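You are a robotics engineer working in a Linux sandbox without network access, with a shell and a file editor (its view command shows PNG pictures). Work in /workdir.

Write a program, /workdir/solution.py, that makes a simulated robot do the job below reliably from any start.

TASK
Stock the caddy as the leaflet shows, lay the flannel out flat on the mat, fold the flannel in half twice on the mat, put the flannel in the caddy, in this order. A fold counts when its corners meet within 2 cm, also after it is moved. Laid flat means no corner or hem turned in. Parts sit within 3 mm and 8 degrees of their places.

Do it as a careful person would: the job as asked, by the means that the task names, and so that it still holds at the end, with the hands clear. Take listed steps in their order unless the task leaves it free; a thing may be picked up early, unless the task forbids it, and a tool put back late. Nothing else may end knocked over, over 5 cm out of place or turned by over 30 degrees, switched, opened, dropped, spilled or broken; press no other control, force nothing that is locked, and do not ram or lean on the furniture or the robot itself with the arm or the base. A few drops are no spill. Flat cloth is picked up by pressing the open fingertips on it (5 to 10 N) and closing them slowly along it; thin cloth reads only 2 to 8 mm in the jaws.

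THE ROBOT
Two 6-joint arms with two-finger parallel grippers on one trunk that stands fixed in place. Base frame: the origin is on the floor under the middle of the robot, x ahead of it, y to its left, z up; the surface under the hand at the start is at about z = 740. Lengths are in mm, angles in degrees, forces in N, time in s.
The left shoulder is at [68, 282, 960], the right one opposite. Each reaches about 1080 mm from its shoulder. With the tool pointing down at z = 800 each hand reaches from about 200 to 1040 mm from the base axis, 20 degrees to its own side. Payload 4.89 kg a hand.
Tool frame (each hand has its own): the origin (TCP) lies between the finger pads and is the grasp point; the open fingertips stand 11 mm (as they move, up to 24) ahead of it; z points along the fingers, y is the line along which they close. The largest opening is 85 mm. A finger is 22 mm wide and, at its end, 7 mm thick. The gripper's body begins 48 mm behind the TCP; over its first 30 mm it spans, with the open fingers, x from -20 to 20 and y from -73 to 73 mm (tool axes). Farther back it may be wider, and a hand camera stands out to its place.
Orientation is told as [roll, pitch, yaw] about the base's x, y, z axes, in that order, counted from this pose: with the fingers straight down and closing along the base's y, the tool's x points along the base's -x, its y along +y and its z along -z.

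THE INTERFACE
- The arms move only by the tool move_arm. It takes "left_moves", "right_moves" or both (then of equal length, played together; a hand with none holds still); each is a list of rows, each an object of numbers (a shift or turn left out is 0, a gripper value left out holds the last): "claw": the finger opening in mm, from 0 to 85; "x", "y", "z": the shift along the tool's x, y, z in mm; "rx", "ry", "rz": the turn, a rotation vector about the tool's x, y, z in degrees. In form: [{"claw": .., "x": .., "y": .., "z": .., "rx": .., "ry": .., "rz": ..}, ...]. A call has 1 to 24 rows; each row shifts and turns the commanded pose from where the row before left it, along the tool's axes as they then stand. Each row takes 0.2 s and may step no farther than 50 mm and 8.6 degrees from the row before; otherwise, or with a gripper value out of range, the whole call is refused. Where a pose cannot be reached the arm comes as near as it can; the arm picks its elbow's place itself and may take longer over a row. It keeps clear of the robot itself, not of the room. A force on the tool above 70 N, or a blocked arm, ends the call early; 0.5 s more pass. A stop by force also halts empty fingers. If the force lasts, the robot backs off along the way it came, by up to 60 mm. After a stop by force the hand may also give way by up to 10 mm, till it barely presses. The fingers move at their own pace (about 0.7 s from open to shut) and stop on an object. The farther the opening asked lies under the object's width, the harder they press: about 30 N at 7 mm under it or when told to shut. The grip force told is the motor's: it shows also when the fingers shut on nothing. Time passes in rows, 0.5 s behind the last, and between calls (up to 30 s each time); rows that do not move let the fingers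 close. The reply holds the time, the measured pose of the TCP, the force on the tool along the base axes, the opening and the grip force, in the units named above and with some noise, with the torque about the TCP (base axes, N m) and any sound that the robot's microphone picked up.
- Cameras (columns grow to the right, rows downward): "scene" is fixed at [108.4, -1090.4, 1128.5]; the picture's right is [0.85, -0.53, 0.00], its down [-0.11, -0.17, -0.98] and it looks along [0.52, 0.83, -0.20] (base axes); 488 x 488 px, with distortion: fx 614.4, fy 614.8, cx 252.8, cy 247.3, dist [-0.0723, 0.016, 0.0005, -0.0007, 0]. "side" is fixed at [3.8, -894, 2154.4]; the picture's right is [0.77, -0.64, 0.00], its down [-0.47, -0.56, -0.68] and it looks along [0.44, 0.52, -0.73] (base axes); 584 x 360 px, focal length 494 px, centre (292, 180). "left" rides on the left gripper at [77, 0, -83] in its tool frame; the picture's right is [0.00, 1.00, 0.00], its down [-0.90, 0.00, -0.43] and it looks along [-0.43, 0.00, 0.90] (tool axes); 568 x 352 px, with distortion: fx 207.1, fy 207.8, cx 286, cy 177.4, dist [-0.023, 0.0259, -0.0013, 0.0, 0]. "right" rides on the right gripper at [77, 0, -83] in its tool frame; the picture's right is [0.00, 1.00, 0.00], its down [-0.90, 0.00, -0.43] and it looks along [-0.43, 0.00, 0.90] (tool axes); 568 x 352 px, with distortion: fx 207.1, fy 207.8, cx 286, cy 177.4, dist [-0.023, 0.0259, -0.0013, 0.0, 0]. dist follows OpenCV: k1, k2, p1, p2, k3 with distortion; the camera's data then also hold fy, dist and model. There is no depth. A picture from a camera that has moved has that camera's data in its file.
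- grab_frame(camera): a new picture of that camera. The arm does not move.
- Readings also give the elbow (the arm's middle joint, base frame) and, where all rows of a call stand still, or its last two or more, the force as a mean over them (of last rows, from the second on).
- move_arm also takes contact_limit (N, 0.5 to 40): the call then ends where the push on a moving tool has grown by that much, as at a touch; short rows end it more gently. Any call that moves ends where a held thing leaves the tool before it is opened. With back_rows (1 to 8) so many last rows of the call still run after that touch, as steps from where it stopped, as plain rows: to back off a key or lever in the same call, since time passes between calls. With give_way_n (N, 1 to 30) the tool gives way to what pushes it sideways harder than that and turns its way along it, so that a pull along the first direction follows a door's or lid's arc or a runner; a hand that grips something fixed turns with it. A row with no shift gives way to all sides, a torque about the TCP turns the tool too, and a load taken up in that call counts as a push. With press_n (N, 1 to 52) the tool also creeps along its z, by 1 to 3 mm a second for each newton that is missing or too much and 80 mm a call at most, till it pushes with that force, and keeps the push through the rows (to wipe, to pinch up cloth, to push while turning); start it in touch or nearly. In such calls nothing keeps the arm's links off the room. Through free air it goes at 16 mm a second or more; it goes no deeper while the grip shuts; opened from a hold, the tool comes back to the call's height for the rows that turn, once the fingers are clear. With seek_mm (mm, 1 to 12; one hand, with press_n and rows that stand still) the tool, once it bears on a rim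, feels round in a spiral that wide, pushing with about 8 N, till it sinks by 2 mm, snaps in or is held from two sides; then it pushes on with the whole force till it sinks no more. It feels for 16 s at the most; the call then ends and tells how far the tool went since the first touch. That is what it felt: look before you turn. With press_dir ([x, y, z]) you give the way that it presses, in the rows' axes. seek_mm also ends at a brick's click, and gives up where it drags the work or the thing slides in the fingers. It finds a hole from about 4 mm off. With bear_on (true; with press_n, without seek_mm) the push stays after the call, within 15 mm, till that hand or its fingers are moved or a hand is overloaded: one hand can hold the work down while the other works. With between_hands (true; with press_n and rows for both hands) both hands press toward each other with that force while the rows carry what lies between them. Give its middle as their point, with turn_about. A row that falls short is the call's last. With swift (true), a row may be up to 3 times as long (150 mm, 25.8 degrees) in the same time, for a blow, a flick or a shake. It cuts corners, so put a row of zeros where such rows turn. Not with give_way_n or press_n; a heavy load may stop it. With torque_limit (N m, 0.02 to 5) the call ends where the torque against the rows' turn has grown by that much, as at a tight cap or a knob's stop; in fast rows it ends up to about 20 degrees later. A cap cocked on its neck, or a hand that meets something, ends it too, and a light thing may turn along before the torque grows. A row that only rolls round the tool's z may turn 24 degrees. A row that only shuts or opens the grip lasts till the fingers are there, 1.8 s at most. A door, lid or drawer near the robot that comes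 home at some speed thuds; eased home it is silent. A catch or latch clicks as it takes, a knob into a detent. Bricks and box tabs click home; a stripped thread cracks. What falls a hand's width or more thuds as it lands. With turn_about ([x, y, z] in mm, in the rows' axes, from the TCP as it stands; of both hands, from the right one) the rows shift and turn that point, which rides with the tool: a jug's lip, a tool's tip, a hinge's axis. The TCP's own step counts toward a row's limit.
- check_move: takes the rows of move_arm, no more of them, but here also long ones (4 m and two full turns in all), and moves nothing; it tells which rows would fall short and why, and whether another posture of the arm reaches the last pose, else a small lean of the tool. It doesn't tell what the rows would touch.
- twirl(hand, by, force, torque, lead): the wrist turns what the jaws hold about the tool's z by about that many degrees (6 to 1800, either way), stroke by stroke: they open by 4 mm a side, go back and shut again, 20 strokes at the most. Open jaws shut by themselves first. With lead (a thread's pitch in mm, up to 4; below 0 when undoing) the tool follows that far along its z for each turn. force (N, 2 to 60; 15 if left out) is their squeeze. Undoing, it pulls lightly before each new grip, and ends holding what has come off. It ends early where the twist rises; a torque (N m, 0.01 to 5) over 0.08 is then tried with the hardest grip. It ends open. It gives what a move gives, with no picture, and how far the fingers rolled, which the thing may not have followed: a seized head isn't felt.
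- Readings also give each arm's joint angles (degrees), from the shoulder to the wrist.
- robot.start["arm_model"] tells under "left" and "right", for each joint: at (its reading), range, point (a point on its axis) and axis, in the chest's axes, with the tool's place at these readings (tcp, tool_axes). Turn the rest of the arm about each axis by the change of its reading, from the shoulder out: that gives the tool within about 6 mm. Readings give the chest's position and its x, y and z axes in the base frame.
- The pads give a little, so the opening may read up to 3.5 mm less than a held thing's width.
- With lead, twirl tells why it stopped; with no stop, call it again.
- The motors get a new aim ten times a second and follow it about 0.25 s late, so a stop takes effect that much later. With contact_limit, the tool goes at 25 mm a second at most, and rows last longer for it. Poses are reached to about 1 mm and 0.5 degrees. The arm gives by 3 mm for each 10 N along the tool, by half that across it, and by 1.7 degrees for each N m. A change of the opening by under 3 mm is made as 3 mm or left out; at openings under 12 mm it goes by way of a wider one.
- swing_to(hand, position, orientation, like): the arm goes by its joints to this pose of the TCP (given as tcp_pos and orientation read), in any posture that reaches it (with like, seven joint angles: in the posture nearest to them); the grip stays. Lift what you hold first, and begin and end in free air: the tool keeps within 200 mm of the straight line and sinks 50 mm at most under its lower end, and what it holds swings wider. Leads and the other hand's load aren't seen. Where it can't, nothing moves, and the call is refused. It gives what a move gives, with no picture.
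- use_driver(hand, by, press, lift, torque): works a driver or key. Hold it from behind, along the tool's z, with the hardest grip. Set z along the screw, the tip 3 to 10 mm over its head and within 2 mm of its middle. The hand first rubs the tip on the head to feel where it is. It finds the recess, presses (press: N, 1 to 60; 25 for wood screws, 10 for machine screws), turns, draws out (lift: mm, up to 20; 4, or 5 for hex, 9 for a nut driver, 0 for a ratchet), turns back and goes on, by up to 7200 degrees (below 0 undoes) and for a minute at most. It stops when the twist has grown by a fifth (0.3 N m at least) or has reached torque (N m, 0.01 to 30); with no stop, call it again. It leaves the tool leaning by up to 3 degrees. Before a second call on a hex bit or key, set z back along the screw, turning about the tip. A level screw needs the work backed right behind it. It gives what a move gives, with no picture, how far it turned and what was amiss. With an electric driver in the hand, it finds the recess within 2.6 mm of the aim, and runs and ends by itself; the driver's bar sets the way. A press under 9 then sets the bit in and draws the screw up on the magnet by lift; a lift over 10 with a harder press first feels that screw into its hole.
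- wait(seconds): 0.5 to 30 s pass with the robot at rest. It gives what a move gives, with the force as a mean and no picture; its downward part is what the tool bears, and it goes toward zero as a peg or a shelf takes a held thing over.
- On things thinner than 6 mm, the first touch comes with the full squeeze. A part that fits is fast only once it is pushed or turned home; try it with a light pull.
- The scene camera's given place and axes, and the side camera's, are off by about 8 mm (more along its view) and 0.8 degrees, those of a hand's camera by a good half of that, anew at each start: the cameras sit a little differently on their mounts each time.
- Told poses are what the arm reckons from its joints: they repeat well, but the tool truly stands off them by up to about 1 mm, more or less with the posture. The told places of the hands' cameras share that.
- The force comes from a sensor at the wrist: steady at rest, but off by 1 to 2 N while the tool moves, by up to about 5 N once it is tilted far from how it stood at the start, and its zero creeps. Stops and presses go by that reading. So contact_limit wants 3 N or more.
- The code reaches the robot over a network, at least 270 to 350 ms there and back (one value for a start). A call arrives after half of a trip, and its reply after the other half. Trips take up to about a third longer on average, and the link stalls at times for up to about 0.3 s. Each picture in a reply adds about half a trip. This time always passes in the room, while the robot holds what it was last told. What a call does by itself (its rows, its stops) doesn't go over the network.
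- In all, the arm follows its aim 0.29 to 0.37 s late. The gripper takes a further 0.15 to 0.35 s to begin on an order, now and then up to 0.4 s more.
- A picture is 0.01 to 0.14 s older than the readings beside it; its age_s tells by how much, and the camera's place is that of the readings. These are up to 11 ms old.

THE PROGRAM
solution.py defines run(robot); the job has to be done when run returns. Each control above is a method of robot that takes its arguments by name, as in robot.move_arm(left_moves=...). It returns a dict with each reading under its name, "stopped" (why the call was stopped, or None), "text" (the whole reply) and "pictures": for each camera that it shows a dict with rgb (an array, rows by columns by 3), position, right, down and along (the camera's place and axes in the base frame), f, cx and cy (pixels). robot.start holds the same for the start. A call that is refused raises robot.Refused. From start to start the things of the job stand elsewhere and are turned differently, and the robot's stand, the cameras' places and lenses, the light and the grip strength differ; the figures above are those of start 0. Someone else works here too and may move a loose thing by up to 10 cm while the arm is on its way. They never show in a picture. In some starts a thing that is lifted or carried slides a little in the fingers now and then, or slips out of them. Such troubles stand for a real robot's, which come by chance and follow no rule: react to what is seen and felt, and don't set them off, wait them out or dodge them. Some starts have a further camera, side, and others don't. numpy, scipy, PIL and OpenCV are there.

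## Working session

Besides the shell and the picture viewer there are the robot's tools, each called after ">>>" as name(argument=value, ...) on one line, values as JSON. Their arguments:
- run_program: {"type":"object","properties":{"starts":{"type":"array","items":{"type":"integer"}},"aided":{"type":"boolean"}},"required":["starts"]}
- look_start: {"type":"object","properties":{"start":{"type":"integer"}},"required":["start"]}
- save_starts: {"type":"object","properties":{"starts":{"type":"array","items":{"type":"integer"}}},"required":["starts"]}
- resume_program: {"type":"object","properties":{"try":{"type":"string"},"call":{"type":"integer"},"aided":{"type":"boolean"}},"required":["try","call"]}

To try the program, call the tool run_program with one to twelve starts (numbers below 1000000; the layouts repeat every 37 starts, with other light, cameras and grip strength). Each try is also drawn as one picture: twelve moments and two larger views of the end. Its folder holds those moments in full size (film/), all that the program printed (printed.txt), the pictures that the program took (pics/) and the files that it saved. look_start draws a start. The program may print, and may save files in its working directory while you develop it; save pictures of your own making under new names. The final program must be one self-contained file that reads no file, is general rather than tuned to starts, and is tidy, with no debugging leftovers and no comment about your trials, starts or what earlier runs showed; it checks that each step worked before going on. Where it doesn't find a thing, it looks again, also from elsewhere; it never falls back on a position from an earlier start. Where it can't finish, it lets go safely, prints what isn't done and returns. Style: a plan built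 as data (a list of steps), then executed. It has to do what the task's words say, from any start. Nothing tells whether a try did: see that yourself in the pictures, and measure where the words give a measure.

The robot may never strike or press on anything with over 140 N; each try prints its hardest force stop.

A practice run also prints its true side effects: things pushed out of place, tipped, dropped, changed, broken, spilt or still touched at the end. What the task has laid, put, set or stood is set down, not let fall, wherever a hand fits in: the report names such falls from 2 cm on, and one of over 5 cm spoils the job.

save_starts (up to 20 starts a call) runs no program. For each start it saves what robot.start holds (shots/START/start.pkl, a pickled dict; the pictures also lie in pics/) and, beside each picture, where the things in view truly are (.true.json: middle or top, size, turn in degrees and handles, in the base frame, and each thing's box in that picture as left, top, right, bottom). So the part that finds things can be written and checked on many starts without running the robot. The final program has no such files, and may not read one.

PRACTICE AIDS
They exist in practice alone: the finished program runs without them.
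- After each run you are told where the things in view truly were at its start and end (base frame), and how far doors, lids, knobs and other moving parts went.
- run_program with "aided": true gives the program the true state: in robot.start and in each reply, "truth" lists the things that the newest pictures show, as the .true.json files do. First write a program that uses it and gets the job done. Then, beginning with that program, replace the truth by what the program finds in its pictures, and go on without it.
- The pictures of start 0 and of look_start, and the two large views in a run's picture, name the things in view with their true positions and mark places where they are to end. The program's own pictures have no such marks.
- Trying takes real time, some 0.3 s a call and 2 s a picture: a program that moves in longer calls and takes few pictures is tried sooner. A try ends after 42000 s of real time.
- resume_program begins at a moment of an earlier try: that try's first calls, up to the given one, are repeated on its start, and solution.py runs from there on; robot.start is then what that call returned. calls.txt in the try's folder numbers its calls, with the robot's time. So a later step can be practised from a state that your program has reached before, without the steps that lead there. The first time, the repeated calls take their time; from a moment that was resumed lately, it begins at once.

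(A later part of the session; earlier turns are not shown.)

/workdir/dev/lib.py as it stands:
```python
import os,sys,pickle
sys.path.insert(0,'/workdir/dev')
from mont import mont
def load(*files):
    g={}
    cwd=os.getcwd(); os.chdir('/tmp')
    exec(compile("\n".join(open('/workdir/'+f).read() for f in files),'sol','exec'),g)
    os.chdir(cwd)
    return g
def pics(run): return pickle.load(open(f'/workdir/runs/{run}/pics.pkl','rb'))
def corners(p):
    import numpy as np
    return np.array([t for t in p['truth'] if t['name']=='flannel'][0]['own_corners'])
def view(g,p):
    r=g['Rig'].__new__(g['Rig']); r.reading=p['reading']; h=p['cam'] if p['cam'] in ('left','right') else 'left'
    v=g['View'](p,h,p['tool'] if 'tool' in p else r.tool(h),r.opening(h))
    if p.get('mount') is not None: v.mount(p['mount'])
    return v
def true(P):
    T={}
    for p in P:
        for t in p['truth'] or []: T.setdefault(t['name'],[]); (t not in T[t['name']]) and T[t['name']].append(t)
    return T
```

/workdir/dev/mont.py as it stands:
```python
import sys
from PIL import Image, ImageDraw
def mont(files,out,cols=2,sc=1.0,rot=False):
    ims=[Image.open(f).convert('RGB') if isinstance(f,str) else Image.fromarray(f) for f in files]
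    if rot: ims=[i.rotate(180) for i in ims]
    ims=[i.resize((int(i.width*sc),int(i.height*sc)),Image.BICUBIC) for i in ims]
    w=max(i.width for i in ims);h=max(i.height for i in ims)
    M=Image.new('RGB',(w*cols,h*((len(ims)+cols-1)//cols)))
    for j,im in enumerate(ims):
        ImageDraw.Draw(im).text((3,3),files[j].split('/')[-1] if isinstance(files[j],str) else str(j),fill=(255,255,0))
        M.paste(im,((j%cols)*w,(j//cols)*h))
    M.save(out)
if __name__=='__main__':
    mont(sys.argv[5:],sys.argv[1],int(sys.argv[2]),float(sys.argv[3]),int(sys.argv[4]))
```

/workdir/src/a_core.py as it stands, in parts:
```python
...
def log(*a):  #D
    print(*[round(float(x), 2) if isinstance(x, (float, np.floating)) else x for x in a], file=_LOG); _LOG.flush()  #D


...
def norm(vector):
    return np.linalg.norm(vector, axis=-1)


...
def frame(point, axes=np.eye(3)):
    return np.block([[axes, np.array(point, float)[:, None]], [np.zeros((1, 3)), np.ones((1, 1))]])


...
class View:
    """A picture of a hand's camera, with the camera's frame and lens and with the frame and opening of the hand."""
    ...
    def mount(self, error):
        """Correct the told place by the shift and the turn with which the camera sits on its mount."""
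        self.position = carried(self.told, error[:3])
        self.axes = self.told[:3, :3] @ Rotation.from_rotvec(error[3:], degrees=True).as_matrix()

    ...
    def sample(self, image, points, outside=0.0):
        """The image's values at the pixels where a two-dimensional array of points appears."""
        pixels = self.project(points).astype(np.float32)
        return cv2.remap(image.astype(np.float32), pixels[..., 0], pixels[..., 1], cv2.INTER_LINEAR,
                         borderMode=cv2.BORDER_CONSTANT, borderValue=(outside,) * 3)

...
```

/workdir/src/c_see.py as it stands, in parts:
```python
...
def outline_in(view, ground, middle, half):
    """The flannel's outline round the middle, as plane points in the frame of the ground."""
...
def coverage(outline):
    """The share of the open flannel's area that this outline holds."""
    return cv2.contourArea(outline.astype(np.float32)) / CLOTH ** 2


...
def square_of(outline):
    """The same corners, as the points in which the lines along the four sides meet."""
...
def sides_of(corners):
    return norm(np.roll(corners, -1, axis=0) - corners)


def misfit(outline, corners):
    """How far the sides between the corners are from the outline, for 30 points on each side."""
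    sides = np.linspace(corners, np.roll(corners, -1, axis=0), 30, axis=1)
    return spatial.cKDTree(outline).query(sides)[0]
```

```bash
cd /workdir && cat src/d_bench.py src/b_fit.py
```

```text
# ---------------------------------------------------------------- the things

TABLE = 740.0
MAT_SIZE, MAT_TOP = (376.0, 396.0), TABLE + 2
CADDY_SIZE, WALL_TOP, RACK_TOP, PIN_TOP = (300.0, 236.0), TABLE + 31, TABLE + 27.7, TABLE + 48
TRAY_MIDDLE, TRAY_FLOOR, SOCKET_FLOOR = (-32.0, 0.0), TABLE + 6, TABLE + 8
SLOTS = [(118.0, 94.0), (118.0, 58.0), (118.0, 22.0)]
PINS = [(118.0, -14.0), (118.0, -48.0)]
RECESS = (118.0, -90.0)
WOOD = (0.32, -0.43)
TABS = [(u + end, v) for u, v in SLOTS for end in (-22.5, 22.5)]


def caddy_shape(spacing):
    tray = prism(rectangle((-32, 0), (236, 236), 0.2), TABLE, WALL_TOP, spacing)
    rack = prism(rectangle((118, 0), (64, 236), 0.2), TABLE, RACK_TOP, spacing)
    return np.vstack([tray[tray[:, 0] < 80], rack[rack[:, 0] > 92]])


MAT_SHAPE = prism(rectangle((0, 0), MAT_SIZE, 6), TABLE, MAT_TOP, 20)
CADDY_SHAPE = caddy_shape(14)
RACK_SHAPE = np.vstack([caddy_shape(6), marking(circle(38.4) + RECESS, RACK_TOP)]
                       + [marking(rectangle(tab, (7, 22), 0.2), RACK_TOP) for tab in TABS])
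STANCES = (np.eye(3), turn_matrix("y", 90), turn_matrix("z", 90) @ turn_matrix("x", 90))
LABEL_HALF, LID, BEVEL = 73.0, 10.0, 0.25


class Kind(NamedTuple):
    """A sort of part. Its frame lies in its middle, with z upward when it stands; its tone is relative to the table's."""
    name: str
    size: tuple
    tone: tuple
    seat_level: float

    @property
    def round(self):
        return self.size[0] == self.size[1]

    @property
    def core(self):
        """The stretch of its axis that has the tone."""
        return (self.size[2] / 2 - LID if self is POT else -self.size[2] / 2), self.size[2] / 2

    def extent(self, stance):
        return np.abs(STANCES[stance] @ self.size)

    def frame(self, place, level, stance=0):
        return level_frame(place, level + self.extent(stance)[2] / 2) @ frame(np.zeros(3), STANCES[stance])

    def block_round(self, own):
        """The upright box round a part that has this frame."""
        yaw = bearing(own[:, np.argmin(np.abs(own[2, :3]))])
        size = np.abs(turn_matrix("z", -yaw) @ own[:3, :3]) @ self.size
        return Block(at_height(own[:, 3], yaw), size[:2], own[2, 3] + size[2] / 2, 1.0, own[2, 3] - size[2] / 2)

    @lru_cache
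    def shape(self):
        outline = circle(self.size[0]) if self.round else rectangle((0, 0), self.size[:2], 1.5)
        shape = prism(outline, *self.core, 4.5, crease=True)
        if self is POT:
            seam = shape[:, 8] == -1
            shape[seam, 6:9], shape[seam, 12] = shape[seam, 9:12], True
            body = prism(0.98 * outline, -self.size[2] / 2, self.core[0], 4.5)
            shape = np.vstack([shape, body[body[:, 8] != 1]])
        shape[:, :3] -= BEVEL * np.abs(shape[:, 8:9]) * (shape[:, 6:9] + shape[:, 9:12])
        return shape


STICKS = (Kind("red stick", (30.0, 20.0, 62.0), (0.87, -0.24, -0.47), SOCKET_FLOOR),
          Kind("green stick", (30.0, 20.0, 62.0), (-0.21, -0.55, 0.15), SOCKET_FLOOR),
          Kind("white stick", (30.0, 20.0, 62.0), (0.18, -0.16, 0.65), SOCKET_FLOOR))
DRUM = Kind("felt drum", (26.0, 26.0, 28.0), (0.21, -0.29, 0.54), RACK_TOP)
POT = Kind("polish pot", (36.0, 36.0, 48.0), (0.18, -0.16, -0.55), SOCKET_FLOOR)


class Part:
    """A part: its kind, its seat in the caddy's frame, and where and how it was last seen at rest."""

    def __init__(self, kind, seat):
        self.kind, self.seat, self.seated = kind, seat, False
        self.place, self.level, self.stance = None, TABLE, 0

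    @property
    def frame(self):
        return self.kind.frame(self.place, self.level, self.stance)

    @property
    def block(self):
        size = self.kind.extent(self.stance)
        rounding = size[0] / 2 if self.kind.round and self.stance == 0 else 0.0
        return Block(self.place, size[:2] - 2 * rounding, self.level + size[2], rounding)


# ---------------------------------------------------------------- seeing the things

def likeness(tones, wanted, shade=0.0):
    """How like the wanted tone the tones are (0 to 1); they may be darker by the shade."""
    misses = tones - wanted
    misses[..., 2] -= np.clip(misses[..., 2], -shade, 0)
    return np.exp(-0.5 * ((misses / (np.array([0.06, 0.06, 0.25]) + 0.12 * np.abs(wanted))) ** 2).sum(axis=-1))


def grid(middle, half, cell, z):
    x, y = np.meshgrid(*[c + np.arange(-h, h + 1e-6, cell) for c, h in zip(middle[:2], half)], indexing="ij")
    return np.dstack([x, y, np.full_like(x, z)])


def layers(views, images, points, blocks=()):
    """What each view's image shows at a two-dimensional array of points; NaN where it does not see them."""
    return np.array([np.where(in_sight(view, points, blocks), view.sample(image, points), np.nan) for view, image in zip(views, images)])


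def mean_seen(values, axis=None):
    return np.nansum(values, axis=axis) / (np.isfinite(values).sum(axis=axis) + 0.3)


def contrast(image, inner, outer):
    return cv2.filter2D(image, -1, inner / inner.sum() - outer / outer.sum(), borderType=cv2.BORDER_REPLICATE)


def bare_table(views):
    """For each view, the silhouette of all that hides the blue table top."""
    points, silhouettes = grid((800, 50), (200, 550), 8.0, TABLE), []
    for own in ([view for view in views if view.hand == hand] for hand in HANDS):
        blues = [view.tones[..., 1] - view.tones[..., 0] for view in own]
        level = np.percentile(np.concatenate([view.sample(blue, points)[view.shows(points)] for view, blue in zip(own, blues)]), 92)
        silhouettes += [Silhouette(view, (blue - level + 0.3) / 0.18) for view, blue in zip(own, blues)]
    return silhouettes


def footprint(views, size):
    """The rough place of a rectangle of this size that hides the table top; None if there is none."""
    points, plain = grid((850, 100), (380, 700), 4.0, TABLE), bare_table(views)
    bare = np.sort(np.nan_to_num(layers(plain, [view.outside for view in plain], points)), axis=0)[-2]
    best = (0.4, None)
    for yaw in np.arange(-30.0, 31.0, 2.0):
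        gap = Block(np.array([0, 0, yaw]), size, 0).gap(grid((0, 0), (280, 280), 4.0, 0))
        score = contrast(bare, np.abs(gap - 6) < 7, np.abs(gap + 14) < 13)
        if score.max() > best[0]:
            best = (score.max(), at_height(points.reshape(-1, 3)[score.argmax()], yaw))
    log("footprint", *best)  #D
    return best[1]


def calibrate(views, fingers, mat, caddy):
    """How both cameras sit on their mounts, and the exact places of mat and caddy; None if the pictures do not fit."""
    plain = bare_table(views)
    pads = [(view, view.pads(), np.eye(4)) for view in fingers]

    def sights(values, pictures):
        for view in pictures + fingers:
            view.mount(values[:12].reshape(2, 6)[HANDS.index(view.hand)])
        things = (MAT_SHAPE, level_frame(values[12:15])), (CADDY_SHAPE, level_frame(values[15:]))
        return [(view, *thing) for view in pictures for thing in things]

    spread = [4, 4, 6, 0.5, 0.5, 0.5] * 2 + [10, 10, 3] * 2
    values, _ = fit(lambda trial: sights(trial, plain), np.r_[np.zeros(12), mat, caddy], spread, (20, 12, 6))
    values, _ = fit(lambda trial: sights(trial, views), values, spread, (4, 3))
    values, quality = fit(lambda trial: sights(trial, views) + pads, values, spread, (6, 4, 2.5, 2))
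    log("calibration", quality, np.round(values, 2).tolist())  #D
    return (dict(zip(HANDS, values[:12].reshape(2, 6))), values[12:15], values[15:]) if quality > 0.75 else None


class Bench:
    """What is known of the things on the table."""

    def __init__(self):
        self.mat = self.caddy = None
        self.table_tones = {}
        self.parts = []

    def colours(self, view):
        return view.tones - self.table_tones[view.hand]

    def in_caddy(self, spot):
        return at_height(placed(spot, self.caddy), self.caddy[2])

    def level(self, points):
        """The height of the surface under the points."""
        gaps = [Block(place, size, 0).gap(points) for place, size in ((self.caddy, CADDY_SIZE), (self.mat, MAT_SIZE))]
        return np.select([gaps[0] < 0, gaps[1] < 0], [TRAY_FLOOR, MAT_TOP], TABLE)

    def caddy_blocks(self):
        walls = [((u, 0), (9, 236)) for u in (-145.5, 81.5)] + [((-32, v), (236, 9)) for v in (-113.5, 113.5)]
        return [Block(self.in_caddy((118, 0)), (64, 236), RACK_TOP)] + [Block(self.in_caddy(spot), size, WALL_TOP) for spot, size in walls]

    def part_blocks(self, without):
        return [part.block for part in self.parts if part is not without and part.place is not None]

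    def blocks(self, without):
        """What stands in the way of this part."""
        pins = [Block(self.in_caddy(pin), (0, 0), PIN_TOP, 3) for pin in PINS if pin != without.seat]
        return self.caddy_blocks() + pins + self.part_blocks(without)

    def learn_table(self, views):
        points = grid(self.caddy, (160, 500), 6.0, TABLE)
        for hand in HANDS:
            seen = np.vstack([view.sample(view.tones, points)[view.shows(points)] for view in views if view.hand == hand])
            blue = seen[:, 1] - seen[:, 0]
            self.table_tones[hand] = np.median(seen[blue > np.percentile(blue, 95) - 0.2], axis=0)

    def read_rack(self, views):
        """List the parts in the leaflet's order, each stick with the slot that is marked in its colour."""
        points = np.insert(placed(TABS, self.caddy), 2, RACK_TOP, axis=1).reshape(3, 2, 3)
        marks = np.column_stack([np.nanmedian(layers(views, [self.colours(view)[..., k] for view in views], points), axis=(0, 2)) for k in (0, 1)])
        slots, kinds = optimize.linear_sum_assignment(norm(marks[:, None] - np.array([kind.tone[:2] for kind in STICKS])))
        self.parts = [Part(STICKS[kind], SLOTS[slot]) for slot, kind in zip(slots, kinds)] + [Part(DRUM, pin) for pin in PINS] + [Part(POT, RECESS)]

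    def refit_caddy(self, views, blocks, guess=None, near=None):
        """Fit the caddy where it was last seen, or at the guess; with near, only by its edges round that spot of it."""
        place = self.caddy if guess is None else guess
        shape = RACK_SHAPE if near is None else RACK_SHAPE[norm(RACK_SHAPE[:, :2] - near) < 105]
        woods = [Silhouette(view, (norm(self.colours(view)[..., :2] - WOOD) - 0.1) / 0.16) for view in views]
        for pictures, spread, searches in ((woods, (6, 6, 2), (14, 8, 4)), (views, (2, 2, 0.5), (2.5, 2))):
            p0, q0 = place, locals().get("quality")  #D
            place, quality = fit(lambda trial: [(view, shape, level_frame(trial)) for view in pictures], place, spread, searches, blocks)
        log("caddy", q0, quality, np.round(place, 2).tolist(), (p0 - self.caddy)[:2], (place - p0)[:2])  #D
        if quality > 0.5:
            self.caddy = place
            for part in self.parts:
                if part.seated:
                    part.place = self.in_caddy(part.seat)
        return quality > 0.5

    def match(self, part, views, place, stance, search=5):
        """Fit the part near the place: how well outline and colour agree (0 to 1), the place and the level."""
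        kind, blocks = part.kind, self.blocks(part)
        level = part.level if part.seated else float(self.level(place))
        spread = (6, 6, 1e-3 if kind.round and stance == 0 else 30)
        place, quality = fit(lambda trial: [(view, kind.shape(), kind.frame(trial, level, stance)) for view in views],
                             place, spread, (search, 3, 2), blocks)
        inside = [(x, y, kind.core[1] - z) for x in (-7, 7) for y in (-6, 6) for z in (2, 0.3 * np.ptp(kind.core))]
        points = carried(kind.frame(place, level, stance), [inside])
        colour = mean_seen(layers(views, [likeness(self.colours(view), kind.tone, 0.6) for view in views], points, blocks))
        log("   match", kind.name, stance, quality, colour, np.round(place, 1).tolist())  #D
        return quality * (colour > 0.3), place, level

    def refit(self, part, views):
        """Bring the part's place up to date; False if it is not seen there."""
        quality, place, _ = self.match(part, views, part.place, part.stance)
        if quality > 0.55:
            part.place = place
        return quality > 0.55

    def read_label(self, pot, views):
        """Turn the standing pot's frame so that its label faces along -x."""
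        angles = np.arange(0.0, 360.0, 2.0)
        rim = np.insert(heading(angles).T, 2, 0, axis=1)
        points = pot.frame[:3, 3] + rim * pot.kind.size[0] / 2 + np.array([-3.0, 3.0, 9.0])[:, None, None] * UP
        white = layers(views, [likeness(self.colours(view), STICKS[2].tone, 0.7) for view in views], points, self.blocks(pot))
        toward = np.array([view.position for view in views])[:, None, None] - points
        weights = np.clip((toward * rim).sum(axis=-1) / norm(toward) - 0.15, 0, 1) / norm(toward) ** 2
        votes = np.nansum(weights * (np.minimum(white, 0.6) - 0.3), axis=(0, 1))
        scores = (np.abs(wrap(angles[:, None] - angles)) < LABEL_HALF) @ votes
        pot.place[2] = wrap(bearing(heading(angles) @ np.exp((scores - scores.max()) / np.abs(votes).max())) + 180)
        log("   label", pot.place[2])  #D

    def candidates(self, part, views, points, stance):
        """The places among the points where the part's colour fills the room that it would take up, best first."""
        kind, size, solid = part.kind, part.kind.extent(stance), [Block(self.caddy, CADDY_SIZE, RACK_TOP)]
        if stance == 0:
            heights = size[2] / 2 + np.linspace(max(kind.core[0] + 2, 10 - size[2] / 2), kind.core[1] - 2, 2 + 2 * (size[2] > 50))
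        else:
            heights, size = size[2] * np.array([0.4, 0.8]), np.array([np.ptp(kind.core), size[1]])
        level, images = self.level(points), [likeness(self.colours(view), kind.tone, 0.6) for view in views]
        filled = np.mean([mean_seen(layers(views, images, points + (level + z)[..., None] * UP, self.caddy_blocks()[:1]), 0) for z in heights], axis=0)
        bare = layers(views, [likeness(self.colours(view), np.zeros(3), 0.8) for view in views], points + TABLE * UP, solid)
        free = np.maximum(np.nan_to_num(bare).max(axis=0), 0.6 * (level > TABLE))
        taken = np.any([block.gap(points) < 6 for block in self.caddy_blocks() + self.part_blocks(part)], axis=0)
        found, round_about = [], kind.round and stance == 0
        for yaw in np.arange(0.0, 1.0 if round_about else 180.0, 22.5):
            shape = Block(np.array([0, 0, yaw]), *(((0, 0), 0, size[0] / 2) if round_about else (size[:2], 0)))
            gap = shape.gap(grid((0, 0), (51, 51), 3.0, 0))
            ring = np.abs(gap - 11) < 5
            score = contrast(filled, gap < 0, ring) * np.clip(cv2.filter2D(free, -1, ring / ring.sum()) / 0.3 - 0.8, 0, 1) * ~taken
            peaks = (score == ndimage.maximum_filter(score, 11)) & (score > 0.12)
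            found += [(value, at_height(point, yaw)) for value, point in zip(score[peaks], points[peaks])]
        best = []
        for value, place in sorted(found, key=lambda item: -item[0]):
            if all(norm((place - other)[:2]) > 20 for other in best) and len(best) < 3:
                best.append(place)
                log("   candidate", kind.name, stance, value, place)  #D
        return best

    def search(self, part, views, middle, half):
        """Look for the part, standing or lying, in this stretch of the table; False if it is not there."""
        kind, points, best = part.kind, grid(middle, half, 3.0, 0.0), (0.55,)
        for stance in range(2 if kind.round else 3):
            for spot in self.candidates(part, views, points, stance):
                middle = at_height(spot, TABLE + 25)
                nearest = sorted(views, key=lambda view: norm(view.position - middle) + 1e3 * (not view.shows(middle)))[:4]
                turns = (0, 180) if stance and kind is POT else (0,) if kind.round or stance else (0, 45, 90, 135)
                for yaw in spot[2] + np.array(turns):
                    guess = at_height(spot[:2] - np.mean(kind.core) * heading(yaw) * (stance > 0), yaw)
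                    best = max(best, (*self.match(part, nearest, guess, stance), stance), key=lambda result: result[0])
                if best[0] > 0.8:
                    break
            if best[0] > 0.8:
                break
        if len(best) > 1:
            _, part.place, part.level, part.stance = best
            if kind is POT and part.stance == 0:
                self.read_label(part, views)
        return len(best) > 1


# ---------------------------------------------------------------- fitting shapes to pictures
# A shape is an array with a row for each point on its edges: the point, the edge's direction, the normals of the two
# faces that meet there, and whether the edge shows also when both of them face the camera.

def edge(start, end, spacing, first, second, crease=False):
    along = np.subtract(end, start)
    count = int(round(norm(along) / spacing))
    points = start + np.outer((np.arange(count) + 0.5) / max(count, 1), along)
    return np.column_stack([points, np.tile([*unit(along), *first, *second, crease], (count, 1))])


def prism(corners, bottom, top, spacing, crease=False):
    """The upright prism over a polygon that runs anticlockwise."""
    ends = np.roll(corners, -1, axis=0)
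    normals = [at_height(-across(unit(b - a)), 0) for a, b in zip(corners, ends)]
    edges = []
    for k, (a, b) in enumerate(zip(corners, ends)):
        edges += [edge(at_height(a, top), at_height(b, top), spacing, UP, normals[k], crease),
                  edge(at_height(a, bottom), at_height(b, bottom), spacing, -UP, normals[k]),
                  edge(at_height(a, bottom), at_height(a, top), 1.5 * spacing, normals[k - 1], normals[k])]
    return np.vstack(edges)


def rectangle(middle, size, chamfer):
    x, y = np.array(size) / 2
    return middle + np.array([(x, chamfer - y), (x, y - chamfer), (x - chamfer, y), (chamfer - x, y),
                              (-x, y - chamfer), (-x, chamfer - y), (chamfer - x, -y), (x - chamfer, -y)])


def circle(diameter):
    return 0.503 * diameter * heading(np.arange(0, 360, 15)).T


def marking(corners, z):
    """The border of a patch, or of a hole, in a level surface."""
    shape = prism(corners, z - 1, z, 4.0, crease=True)
    shape[:, 9:12] *= -1
    return shape[shape[:, 8] == 1]


def placed(points, place):
    """Plane points given in a thing's own frame, in the base frame."""
    return place[:2] + np.asarray(points, float) @ np.array([heading(place[2]), heading(place[2] + 90)])


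class Block(NamedTuple):
    """The room that a thing takes up: an upright box, grown sideways by the rounding."""
    place: np.ndarray
    size: tuple
    top: float
    rounding: float = 0.0
    bottom: float = 0.0

    def local(self, points):
        return (points[..., :2] - self.place[:2]) @ np.array([heading(self.place[2]), heading(self.place[2] + 90)]).T

    def gap(self, points):
        """How far the points lie outside its footprint (negative inside)."""
        beyond = np.abs(self.local(points)) - np.array(self.size) / 2
        return norm(np.maximum(beyond, 0)) + np.minimum(beyond.max(axis=-1), 0) - self.rounding

    def hides(self, eye, points):
        half = np.array(self.size) / 2 + self.rounding
        start = np.concatenate([self.local(points), points[..., 2:]], axis=-1)
        ray = at_height(self.local(eye), eye[2]) - start + 1e-6
        low, high = (np.array([*-half, self.bottom]) - start) / ray, (np.array([*half, self.top - 0.5]) - start) / ray
        return np.maximum(np.minimum(low, high).max(axis=-1), 0) < np.maximum(low, high).min(axis=-1)


def in_sight(view, points, blocks):
    shown = view.shows(points)
    for block in blocks:
        shown &= ~block.hides(view.position, points)
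    return shown


def visible_edges(view, shape, own, blocks):
    """The part of a shape, which stands in the frame own, that shows as edges in this view."""
    toward = carried(np.linalg.inv(own), view.position) - shape[:, :3]
    first, second = ((toward * shape[:, k:k + 3]).sum(axis=1) > 0 for k in (6, 9))
    shape = shape[(first != second) | (first & (shape[:, 12] > 0))]
    return shape[in_sight(view, carried(own, shape[:, :3]), blocks)]


def find_edges(view, shape, own, search):
    """For each edge point: the nearby edge in the picture, the direction across it, and how clear it is (0 to 1)."""
    pixels = view.project(carried(own, shape[:, :3]))
    along, outward = (view.project(carried(own, shape[:, :3] + shape[:, k:k + 3])) - pixels for k in (3, 9))
    crossing = across(along.T).T / np.maximum(norm(along), 1e-9)[:, None]
    crossing *= np.sign((crossing * outward).sum(axis=1, keepdims=True))
    steps = np.arange(-search - 1, search + 1.1, 0.5)
    strength = view.edge_strength((pixels[:, None] + steps[:, None] * crossing[:, None]).astype(np.float32))
    best = np.clip(np.argmax(strength * np.exp(-0.5 * (steps / search) ** 2), axis=1), 1, len(steps) - 2)
    before, peak, after = (strength[np.arange(len(best)), best + k] for k in (-1, 0, 1))
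    offset = steps[best] + 0.5 * np.clip(0.5 * (after - before) / np.maximum(2 * peak - before - after, 1e-6), -1, 1)
    return pixels + offset[:, None] * crossing, crossing, np.clip(peak - 0.6, 0, 1) * (np.abs(offset) < search)


def fit(sights, start, spread, searches, blocks=()):
    """Tune the values until the shapes lie on the pictures' edges; sights(values) lists (view, shape, frame).

    Returns the values and the share of the visible points that met an edge."""
    values, spread = np.array(start, float), np.array(spread, float)

    def misses(trial):
        pixels = np.vstack([view.project(carried(own, shape[:, :3])) for (view, _, own), shape in zip(sights(trial), shown)])
        return np.clip(((pixels - goals) * crossings).sum(axis=1), -25, 25)

    for search in searches:
        shown = [visible_edges(*sight, blocks) for sight in sights(values)]
        marks = [find_edges(view, shape, own, search) for (view, _, own), shape in zip(sights(values), shown) if len(shape)]
        if sum(map(len, shown)) < 10:
            return values, 0.0
        goals, crossings, weights = map(np.concatenate, zip(*marks))
        values = optimize.least_squares(lambda trial: np.concatenate([weights * misses(trial), (trial - start) / spread]),
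                                        values, loss="cauchy", f_scale=search / 4, x_scale=spread, max_nfev=12).x
    return values, np.mean(weights * (np.abs(misses(values)) < 1.0))


class Silhouette(View):
    """A view that tells for each pixel how surely (0 to 1) it lies outside a thing."""

    def __init__(self, view, outside):
        self.__dict__.update(vars(view))
        self.outside = np.clip(outside, 0, 1).astype(np.float32)

    def edge_strength(self, lines):
        return np.maximum(40 * slopes(self.outside, lines), 0)


class FingerView(View):
    """The mean of a hand's pictures, in which only its fingers stay sharp; places are in the tool's frame."""

    def __init__(self, views):
        self.__dict__.update(vars(views[0]))
        self.rgb = 80 * np.log(np.mean([view.rgb for view in views], axis=0) + 20)
        eyes = np.array([np.linalg.inv(view.tool) @ view.told for view in views])
        self.told = frame(eyes[:, :3, 3].mean(axis=0), Rotation.from_matrix(eyes[:, :3, :3]).mean().as_matrix())

    def shows(self, points):
        return np.ones(len(points), bool)

    def pads(self):
        """The outline of both finger pads against the background."""
        inner, tip, half = self.opening / 2 - 0.9, tip_ahead(self.opening) - 0.3, 9.4
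        lines = (((-half, inner, tip - 27), (-half, inner, tip - 4), 2.0), ((-7.5, inner, tip), (7.5, inner, tip), 1.25),
                 ((half, inner + 1, tip), (half, inner + 2, tip), 0.17))
        return np.vstack([edge(np.multiply(a, mirror), np.multiply(b, mirror), spacing, UP, -UP)
                          for a, b, spacing in lines for mirror in ((1, 1, 1), (1, -1, 1))])
```

```bash
cd /workdir && ls runs | awk -F_ '{print $1}' | uniq -c | tr '\n' ';' ; echo; grep -l "CADDY LOST" runs/*/log.txt | tr '\n' ' '; echo; for f in runs/01[1-9]_*/printed.txt; do if grep -q -E "FAILED|mishap" $f; then echo $f $(grep -E "FAILED|mishap" $f | cut -c1-60 | tr '\n' ';'); fi; done
```

```text
      1 003;      1 004;      4 005;      8 006;      6 007;      1 008;      1 009;      1 010;      1 011;      6 012;      6 013;      6 014;     12 015;     12 016;      1 017;     12 018;     12 019;      1 020;     12 021;      1 022;      1 023;      1 024;      1 025;      1 026;      1 027;      1 028;      1 029;      1 030;      1 031;      1 032;      1 033;      1 034;      1 035;      1 036;      1 037;     12 038;      1 039;      1 040;     12 041;     12 042;     12 043;      1 044;      1 045;      1 046;      1 047;      1 048;      1 049;
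runs/014_start0/log.txt runs/014_start1/log.txt runs/014_start15/log.txt runs/014_start22/log.txt 
runs/013_start0/printed.txt FAILED the green stick was not found;
runs/013_start1/printed.txt FAILED no hold brings the green stick to its seat;
runs/013_start15/printed.txt FAILED the white stick was not found;
runs/013_start24/printed.txt FAILED the white stick was not found;
runs/014_start14/printed.txt mishap green stick 99.0;
runs/014_start22/printed.txt mishap felt drum 153.7;
runs/014_start24/printed.txt mishap green stick 139.8;
runs/015_start0/printed.txt mishap white stick 125.7;
runs/015_start1/printed.txt mishap felt drum 209.4;mishap felt drum 293.2;mishap felt drum 377.3;
runs/015_start13/printed.txt mishap felt drum 244.9;
runs/015_start14/printed.txt mishap green stick 160.0;mishap felt drum 263.4;mishap felt drum 358.7;mishap felt drum 453.2;mishap felt drum 549.8;mishap felt drum 644.2;mishap felt drum 740.4;
runs/015_start15/printed.txt mishap felt drum 304.1;mishap felt drum 416.5;
runs/015_start2/printed.txt mishap felt drum 237.3;
runs/015_start22/printed.txt mishap felt drum 243.8;
runs/015_start24/printed.txt mishap white stick 199.9;FAILED the white stick was not found;mishap felt drum 360.7;mishap felt drum 447.5;mishap felt drum 478.0;
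runs/015_start25/printed.txt mishap felt drum 201.4;mishap felt drum 280.6;mishap felt drum 359.7;mishap felt drum 439.2;mishap felt drum 519.7;mishap felt drum 630.7;mishap felt drum 709.2;mishap felt drum 787.6;
runs/015_start6/printed.txt mishap felt drum 227.5;mishap felt drum 314.4;mishap felt drum 400.7;mishap felt drum 487.4;mishap felt drum 573.8;mishap felt drum 660.6;mishap felt drum 747.1;
runs/015_start8/printed.txt mishap felt drum 218.8;mishap polish pot 306.6;
```

```bash
cd /workdir && grep -v -E "^   (t |pic|match|candidate|miss)" runs/015_start24/log.txt | cut -c1-170 | sed -n 1,60p | grep -v "^caddy" | head -40; echo; grep -E "^(SHORT|STOCK)" runs/015_start6/log.txt | cut -c1-120 | sed -n 7,30p
```

```text
footprint 0.65 [830. 356.   0.]
footprint 0.79 [810.   8.   0.]
calibration 0.89 [3.31, 3.29, 6.66, 0.08, -0.29, 0.42, -0.09, 3.08, 9.47, 0.44, 0.33, 0.07, 832.5, 353.35, -0.01, 813.78, 9.79, 0.06]
   label -141.5
STOCK red stick [ 858.  -243.3   88.7] 0 Goal(spot=(118.0, 94.0), level=748.0, stance=0, rim=767.7) right [ 857.6 -260.3  800.1    1.    45.    88.7] [914.6 103.9 808.1  
SHORT -0.2 (0, 0) [ 0.7 -1.4 -1. ] [0.12, -0.29, 0.09]
check 0.78 [-1.1 -0.4]
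STOCK green stick [ 985.5 -216.2  108. ] 0 Goal(spot=(-50.0, 0.0), level=746.0, stance=0, rim=746.0) right [ 979.4 -218.2  805.6   15.2    4.9   18. ] [764.3   4.3 811.6 
SHORT 0.3 (0, 0) [-0.5 -0.9  0.7] [0.1, -0.04, 0.01]
check 0.84 [0. 1.]
STOCK green stick [764.2   9.3  -0. ] 0 Goal(spot=(118.0, 58.0), level=748.0, stance=0, rim=767.7) left [764.2  21.7 808.9  -0.  -32.   90. ] [930.9  80.  810.9  -0.1 -32
SHORT -0.1 (0, 0) [-0.1 -0.1  1.5] [0.05, -0.03, 0.04]
check 0.8 [-1.3 -1.1]
STOCK white stick [994.8 -70.7  95.5] 0 Goal(spot=(-50.0, 0.0), level=746.0, stance=0, rim=746.0) right [985.3 -71.6 804.5  23.9   2.3   5.5] [763.8   0.5 810.5   0.   24
STOCK felt drum [ 796.9 -154.1    0. ] 0 Goal(spot=(118.0, -14.0), level=767.7, stance=0, rim=788.0) right [ 791.9 -154.1  776.9   16.     0.     0. ] [928.1  -7.4 804.6 
SHORT 0.7 (0, 0) [-0.7 -1.4  0.2] [0.16, -0.07, 0.05]
check 0.79 [-0.3 -0.3]
STOCK felt drum [ 767.3 -331.6   -0. ] 0 Goal(spot=(118.0, -48.0), level=767.7, stance=0, rim=788.0) right [ 762.4 -331.6  771.9   16.    -0.    -0. ] [929.3 -41.6 799.6 
SHORT 18.3 (0, 0) [-0.4 -2.5 -0.5] [0.19, 0.02, 0.02]
SHORT 19.3 (1.8, 0) [-0.5 -2.1 -0.4] [0.15, 0.05, 0.06]
SHORT 18.5 (-1.8, 0) [ 0.  -1.4 -1. ] [0.18, 0.01, 0.05]
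SHORT 19.2 (0, 1.5) [ 0.4 -3.  -0.2] [0.21, -0.02, 0.04]
SHORT 19.0 (0, -1.5) [-0.9 -1.8 -0.4] [0.16, 0.01, 0.04]
SHORT 18.4 (0, 0) [-0.4 -2.2  0.2] [0.16, -0.07, 0.03]
SHORT 20.4 (3.6, 0) [-0.6 -1.2  0.3] [0.15, -0.05, 0.02]
SHORT 20.5 (-3.6, 0) [-0.3 -2.2  0.1] [0.26, -0.07, 0.03]
SHORT 20.2 (1.8, 1.5) [-0.1 -1.4  0. ] [0.17, 0.02, 0.04]
SHORT 20.3 (-1.8, -1.5) [-0.4 -1.6  0.3] [0.12, -0.02, 0.03]
SHORT 19.1 (1.8, -1.5) [-0.6 -2.2 -0.6] [0.25, 0.02, 0.04]
SHORT 19.4 (-1.8, 1.5) [ 1.3 -1.5 -0.4] [0.26, 0.05, 0.05]
SHORT 19.8 (5.4, 0) [-0.4 -1.5  0. ] [0.19, -0.04, 0.05]
SHORT 20.3 (-5.4, 0) [ 0.7 -1.7  0.4] [0.24, 0.1, 0.09]
STOCK felt drum [ 766.7 -331.7   -0. ] 0 Goal(spot=(118.0, -48.0), level=767.7, stance=0, rim=788.0) right [ 761.8 -331.7  771.9   16.    -0.    -0. ] [928.7 -42.5 799.6 
SHORT 18.1 (0, 0) [-0.2 -2.  -0.5] [0.16, 0.0, 0.02]
SHORT 17.9 (1.8, 0) [ 0.3 -1.7 -1. ] [0.19, 0.09, 0.04]
SHORT 19.3 (-1.8, 0) [ 0.  -1.1 -1. ] [0.23, -0.06, 0.04]
SHORT 18.3 (0, 1.5) [-0.7 -1.1 -1.3] [0.15, -0.11, -0.01]
SHORT 19.0 (0, -1.5) [-1.1 -1.3  0.3] [0.17, 0.01, 0.03]
SHORT 17.5 (0, 0) [-0.7 -1.4 -0.9] [0.18, -0.08, 0.02]

STOCK felt drum [988.6 -59.    0. ] 0 Goal(spot=(118.0, -14.0), level=767.7, stance=0, rim=788.0) right [981.4 -59.  775
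SHORT 18.8 (0, 0) [ 1.2 -1.3  1.8] [-0.05, 0.24, 0.11]
SHORT 20.1 (1.8, 0) [ 0.4 -0.5  1.6] [-0.06, 0.06, 0.05]
SHORT 19.3 (-1.8, 0) [ 1.1 -0.9  1.2] [0.01, 0.18, 0.09]
SHORT 19.3 (0, 1.5) [ 0.8 -1.9  1.6] [0.01, 0.09, 0.08]
SHORT 19.5 (0, -1.5) [-0.2 -1.4  1.2] [-0.02, 0.08, 0.05]
SHORT 18.6 (0, 0) [ 0.2 -1.6  1.1] [-0.03, 0.14, 0.07]
SHORT 20.1 (3.6, 0) [ 0.7 -0.6  2.2] [-0.04, 0.11, 0.07]
SHORT 20.2 (-3.6, 0) [ 1.6 -1.   2.1] [0.02, 0.19, 0.11]
SHORT 20.0 (1.8, 1.5) [ 0.7 -0.7  2.9] [0.0, 0.11, 0.07]
SHORT 19.3 (-1.8, -1.5) [ 0.8 -0.2  1.9] [-0.02, 0.19, 0.11]
SHORT 19.9 (1.8, -1.5) [ 0.6 -1.1  2. ] [-0.02, 0.14, 0.09]
SHORT 19.2 (-1.8, 1.5) [ 1.6 -1.1  2.1] [0.0, 0.18, 0.09]
SHORT 20.0 (5.4, 0) [ 1.  -1.2  2.2] [-0.01, 0.19, 0.1]
SHORT 20.3 (-5.4, 0) [ 1.2 -0.8  2.6] [-0.01, 0.22, 0.09]
STOCK felt drum [990.2 -59.3   0. ] 0 Goal(spot=(118.0, -14.0), level=767.7, stance=0, rim=788.0) right [982.9 -59.3 775
SHORT 19.1 (0, 0) [ 0.2 -0.9  1.2] [-0.12, 0.05, 0.04]
SHORT 19.4 (1.8, 0) [ 0.6 -1.5  1.5] [-0.04, 0.14, 0.1]
SHORT 18.2 (-1.8, 0) [ 1.7 -0.3  1.3] [-0.01, 0.16, 0.08]
SHORT 18.2 (0, 1.5) [ 2.5 -1.1  1.7] [-0.09, 0.14, 0.08]
SHORT 18.0 (0, -1.5) [-0.5 -0.8  1.5] [-0.16, 0.09, 0.05]
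SHORT 18.3 (0, 0) [ 0.9 -1.9  1.6] [0.0, 0.16, 0.08]
SHORT 19.8 (3.6, 0) [ 0.9 -0.2  1.5] [-0.08, 0.14, 0.08]
SHORT 19.6 (-3.6, 0) [ 0.3 -0.7  2.9] [-0.02, 0.1, 0.05]
```

View /workdir/runs/015_start24/film.png

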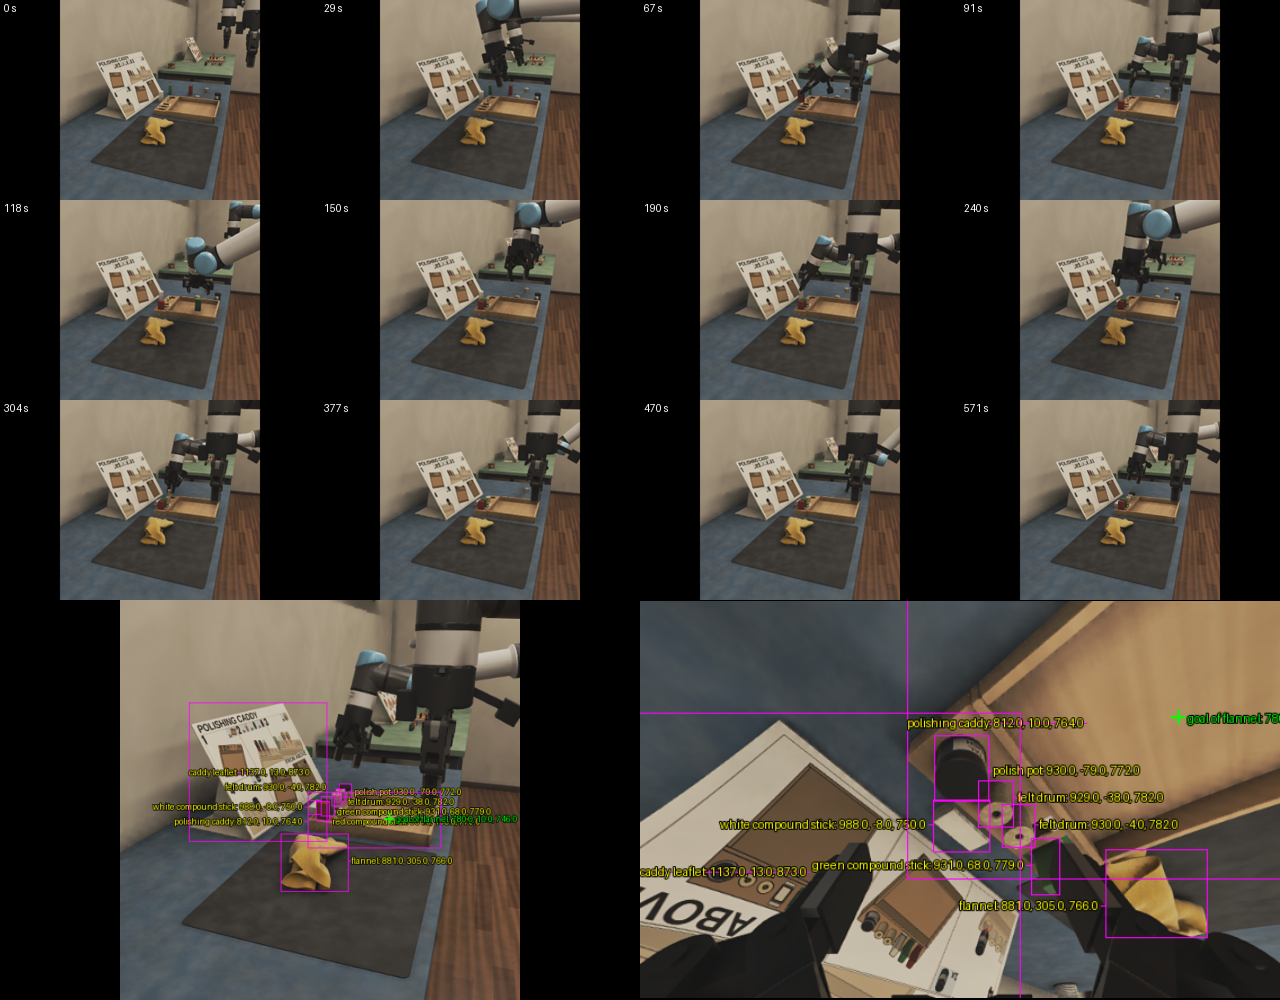

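```bash
cd /workdir/dev && cat t60.py | head -30; cat mock.py | head -30
```

```text
# top-down crops of the four corners: t60.py run:idx ...
from lib import *
import sys,pickle,numpy as np,cv2
from mont import mont
g=load('src/a_core.py','src/b_fit.py','src/d_bench.py','src/c_see.py'); globals().update(g)
ims=[]
for a in sys.argv[1:]:
    run,idx=a.split(':'); P=pickle.load(open(f'/workdir/runs/{run}/pics.pkl','rb'))
    for i in map(int,idx.split(',')):
        p=P[i]; v=View(p,p['cam'],p['tool'],85); v.mount(p['mount'])
        C=np.array([t for t in p['truth'] if t['name']=='flannel'][0]['own_corners'],float); m=C.mean(0)
        for ang in (225,315,45,135):
            c=C[((C-m)[:,:2]@heading(ang)).argmax()]; mid=c[:2]-15*heading(ang)
            u=np.arange(45,-45,-0.5); pts=np.stack([*np.meshgrid(mid[0]+u,mid[1]+u,indexing='ij'),np.full((180,180),745.)],-1)
            im=np.clip(v.sample(v.rgb,pts),0,255).astype(np.uint8).copy()
            q=v.on_plane(v.project(c[None]),np.array([0,0,745.]))[0]
            cv2.circle(im,(int((mid[1]+45-q[1])*2),int((mid[0]+45-q[0])*2)),2,(255,0,0),-1)
            cv2.putText(im,f"{run[9:]}:{i} z{c[2]-742:.0f}",(20,175),0,0.4,(255,255,255)); ims.append(im)
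mont(ims,'/workdir/v/a.png',8,1.0)
# kinematic dry run of the cloth motions
from lib import *
import numpy as np, traceback
g=load('src/a_core.py','src/b_fit.py','src/d_bench.py','src/c_see.py','src/e_stock.py','src/f_fold.py'); globals().update(g)
g['log']=lambda *a: None
def bend(p):
    a=at_height(heading(p.azimuth),0); f=p.forearm_end-p.elbow; l=p.wrist-p.inner_wrist
    return np.degrees(np.arctan2(f@a,f[2]))%360+np.degrees(np.arctan2(l[2],l@a))
def balls(hand,q,opening):
    p=Posture(hand,q); A=tool_axes(q); out=[]
    def seg(a,b,r,n=8): out.extend([(*x,r) for x in np.linspace(a,b,n)])
    normal=at_height(heading(p.azimuth+90),0)*SIDE[hand]
    seg(shoulder(hand)-138*normal,p.elbow-138*normal,58,14); seg(p.elbow-138*normal,p.elbow,60,4); seg(p.elbow,p.forearm_end,45,14)
    seg(p.forearm_end+30*normal,p.inner_wrist,45,5); seg(p.inner_wrist,p.wrist,45,5); seg(p.wrist-30*A[:,2],q[:3]-100*A[:,2],44,6)
    seg(q[:3]+A@[84,-15,-90],q[:3]+A@[84,15,-90],26,2)
    for s in (1,-1): seg(q[:3]+A@[0,s*(opening/2+3),15],q[:3]+A@[0,s*(opening/4+32),-62],17,5)
    return np.array(out)
class MockRig(Rig):
    def __init__(s):
        s.q={'left':pose((695,324,985)),'right':pose((628,-202,984))}; s.o=dict(left=85.,right=85.); s.aim=dict(s.q); s.reading={'t':0}; s.stats={}; s.robot=s
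    def pose(s,hand,tool=None): return s.q[hand]
    def opening(s,h): return max(s.o[h],2.5)
    def force(s,h): return np.zeros(3)
    def look(s,c): return None
    def wait(s,seconds): pass
    def send(s,rows,**o):
        where='<'.join(f.name for f in traceback.extract_stack()[::-1] if f.filename=='sol' and f.name not in('move','go','carry','follow','grip'))
        n=len(list(rows.values())[0]); assert n<=24
        for k in range(n):
            for h,R in rows.items():
```

```bash
cd /workdir/dev && cat > t63.py <<'E'
# outline of the stowed packet
from lib import *
import sys,pickle,glob,numpy as np,cv2
from mont import mont
g=load('src/a_core.py','src/b_fit.py','src/d_bench.py','src/c_see.py'); globals().update(g)
ims=[]
for f in sorted(sum([glob.glob(f'/workdir/runs/{r}_*/log.txt') for r in sys.argv[1:]],[])):
    L=open(f).read().split('\n')
    for k in [k for k,l in enumerate(L) if l.startswith('STOWED')]:
        i=int([l for l in L[k:] if l.startswith('   pic')][0].split()[1]); P=pickle.load(open(f[:-7]+'pics.pkl','rb'))
        p=P[i]; v=View(p,p['cam'],p['tool'],85); v.mount(p['mount'])
        cal=[l for l in L if l.startswith('calibration')][-1]; mat=np.array(eval(cal[cal.index('['):]))[12:14]; mid=mat+(-52,-345)
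        try: C=np.array([t for t in p['truth'] if t['name']=='flannel'][0]['own_corners'],float); mx=norm(C[:,None]-C).max()
        except: C=None; mx=-1
        G=frame((*mid,754)); o=outline_in(v,G,(0,0),130); c=square_of(o); m=misfit(o,c)
        u=np.arange(130,-130,-1.0); pts=np.stack([*np.meshgrid(mid[0]+u,mid[1]+u,indexing='ij'),np.full((260,260),757.)],-1)
        im=np.clip(v.sample(v.rgb,pts),0,255).astype(np.uint8).copy()
        for q in o[::3]: im[min(259,int(130-q[0])),min(259,int(130-q[1]))]=(255,0,0)
        cv2.putText(im,f"{f[14:-8]} {mx:.0f}",(20,255),0,0.45,(255,255,255)); ims.append(im)
        print(f[14:-8],'true %3d'%mx,sides_of(c),'misfit',m.max(axis=1),'cov %.3f'%coverage(o))
mont(ims,'/workdir/v/a.png',5,1.0)
E
python t63.py 043 044 045 046 047 048 049
```

```text
043_start0 true  31 [173.8 156.6 157.3 166. ] misfit [6.8 5.  4.7 6. ] cov 0.276
043_start1 true  28 [170.3 155.9 148.7 158. ] misfit [28.  16.1  6.3 28. ] cov 0.248
043_start13 true  40 [168.5 161.2 163.3 167.5] misfit [4.9 4.9 3.7 4.3] cov 0.285
043_start15 true  51 [178.2 177.3 162.2 160.5] misfit [22.7 22.7 28.3 28.3] cov 0.281
043_start3 true  35 [174.2 192.4 172.2 163.4] misfit [19.6 19.6 11.2 11.2] cov 0.310
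043_start6 true  50 [162.2 147.6 175.1 156.9] misfit [23.  15.5 24.9 24.9] cov 0.247
043_start8 true  36 [187.7 179.4 172.5 176.6] misfit [14.1 14.1  7.9  6. ] cov 0.326
045_start15 true 138 [169.7 180.2 170.6 176.6] misfit [ 8.6 10.2 10.2  8.6] cov 0.313
046_start8 true 106 [181.8 177.4 144.5 170.9] misfit [29.   5.6  4.4 29. ] cov 0.287
047_start15 true  41 [169.4 180.  163.1 175.6] misfit [7.6 8.5 8.5 6.2] cov 0.306
048_start8 true 120 [124.3 236.8 161.6 157.9] misfit [18.4 32.8 27.6  3.8] cov 0.292
049_start8 true  16 [169.6 161.6 170.7 182.2] misfit [9.2 6.  7.5 9.2] cov 0.300
```

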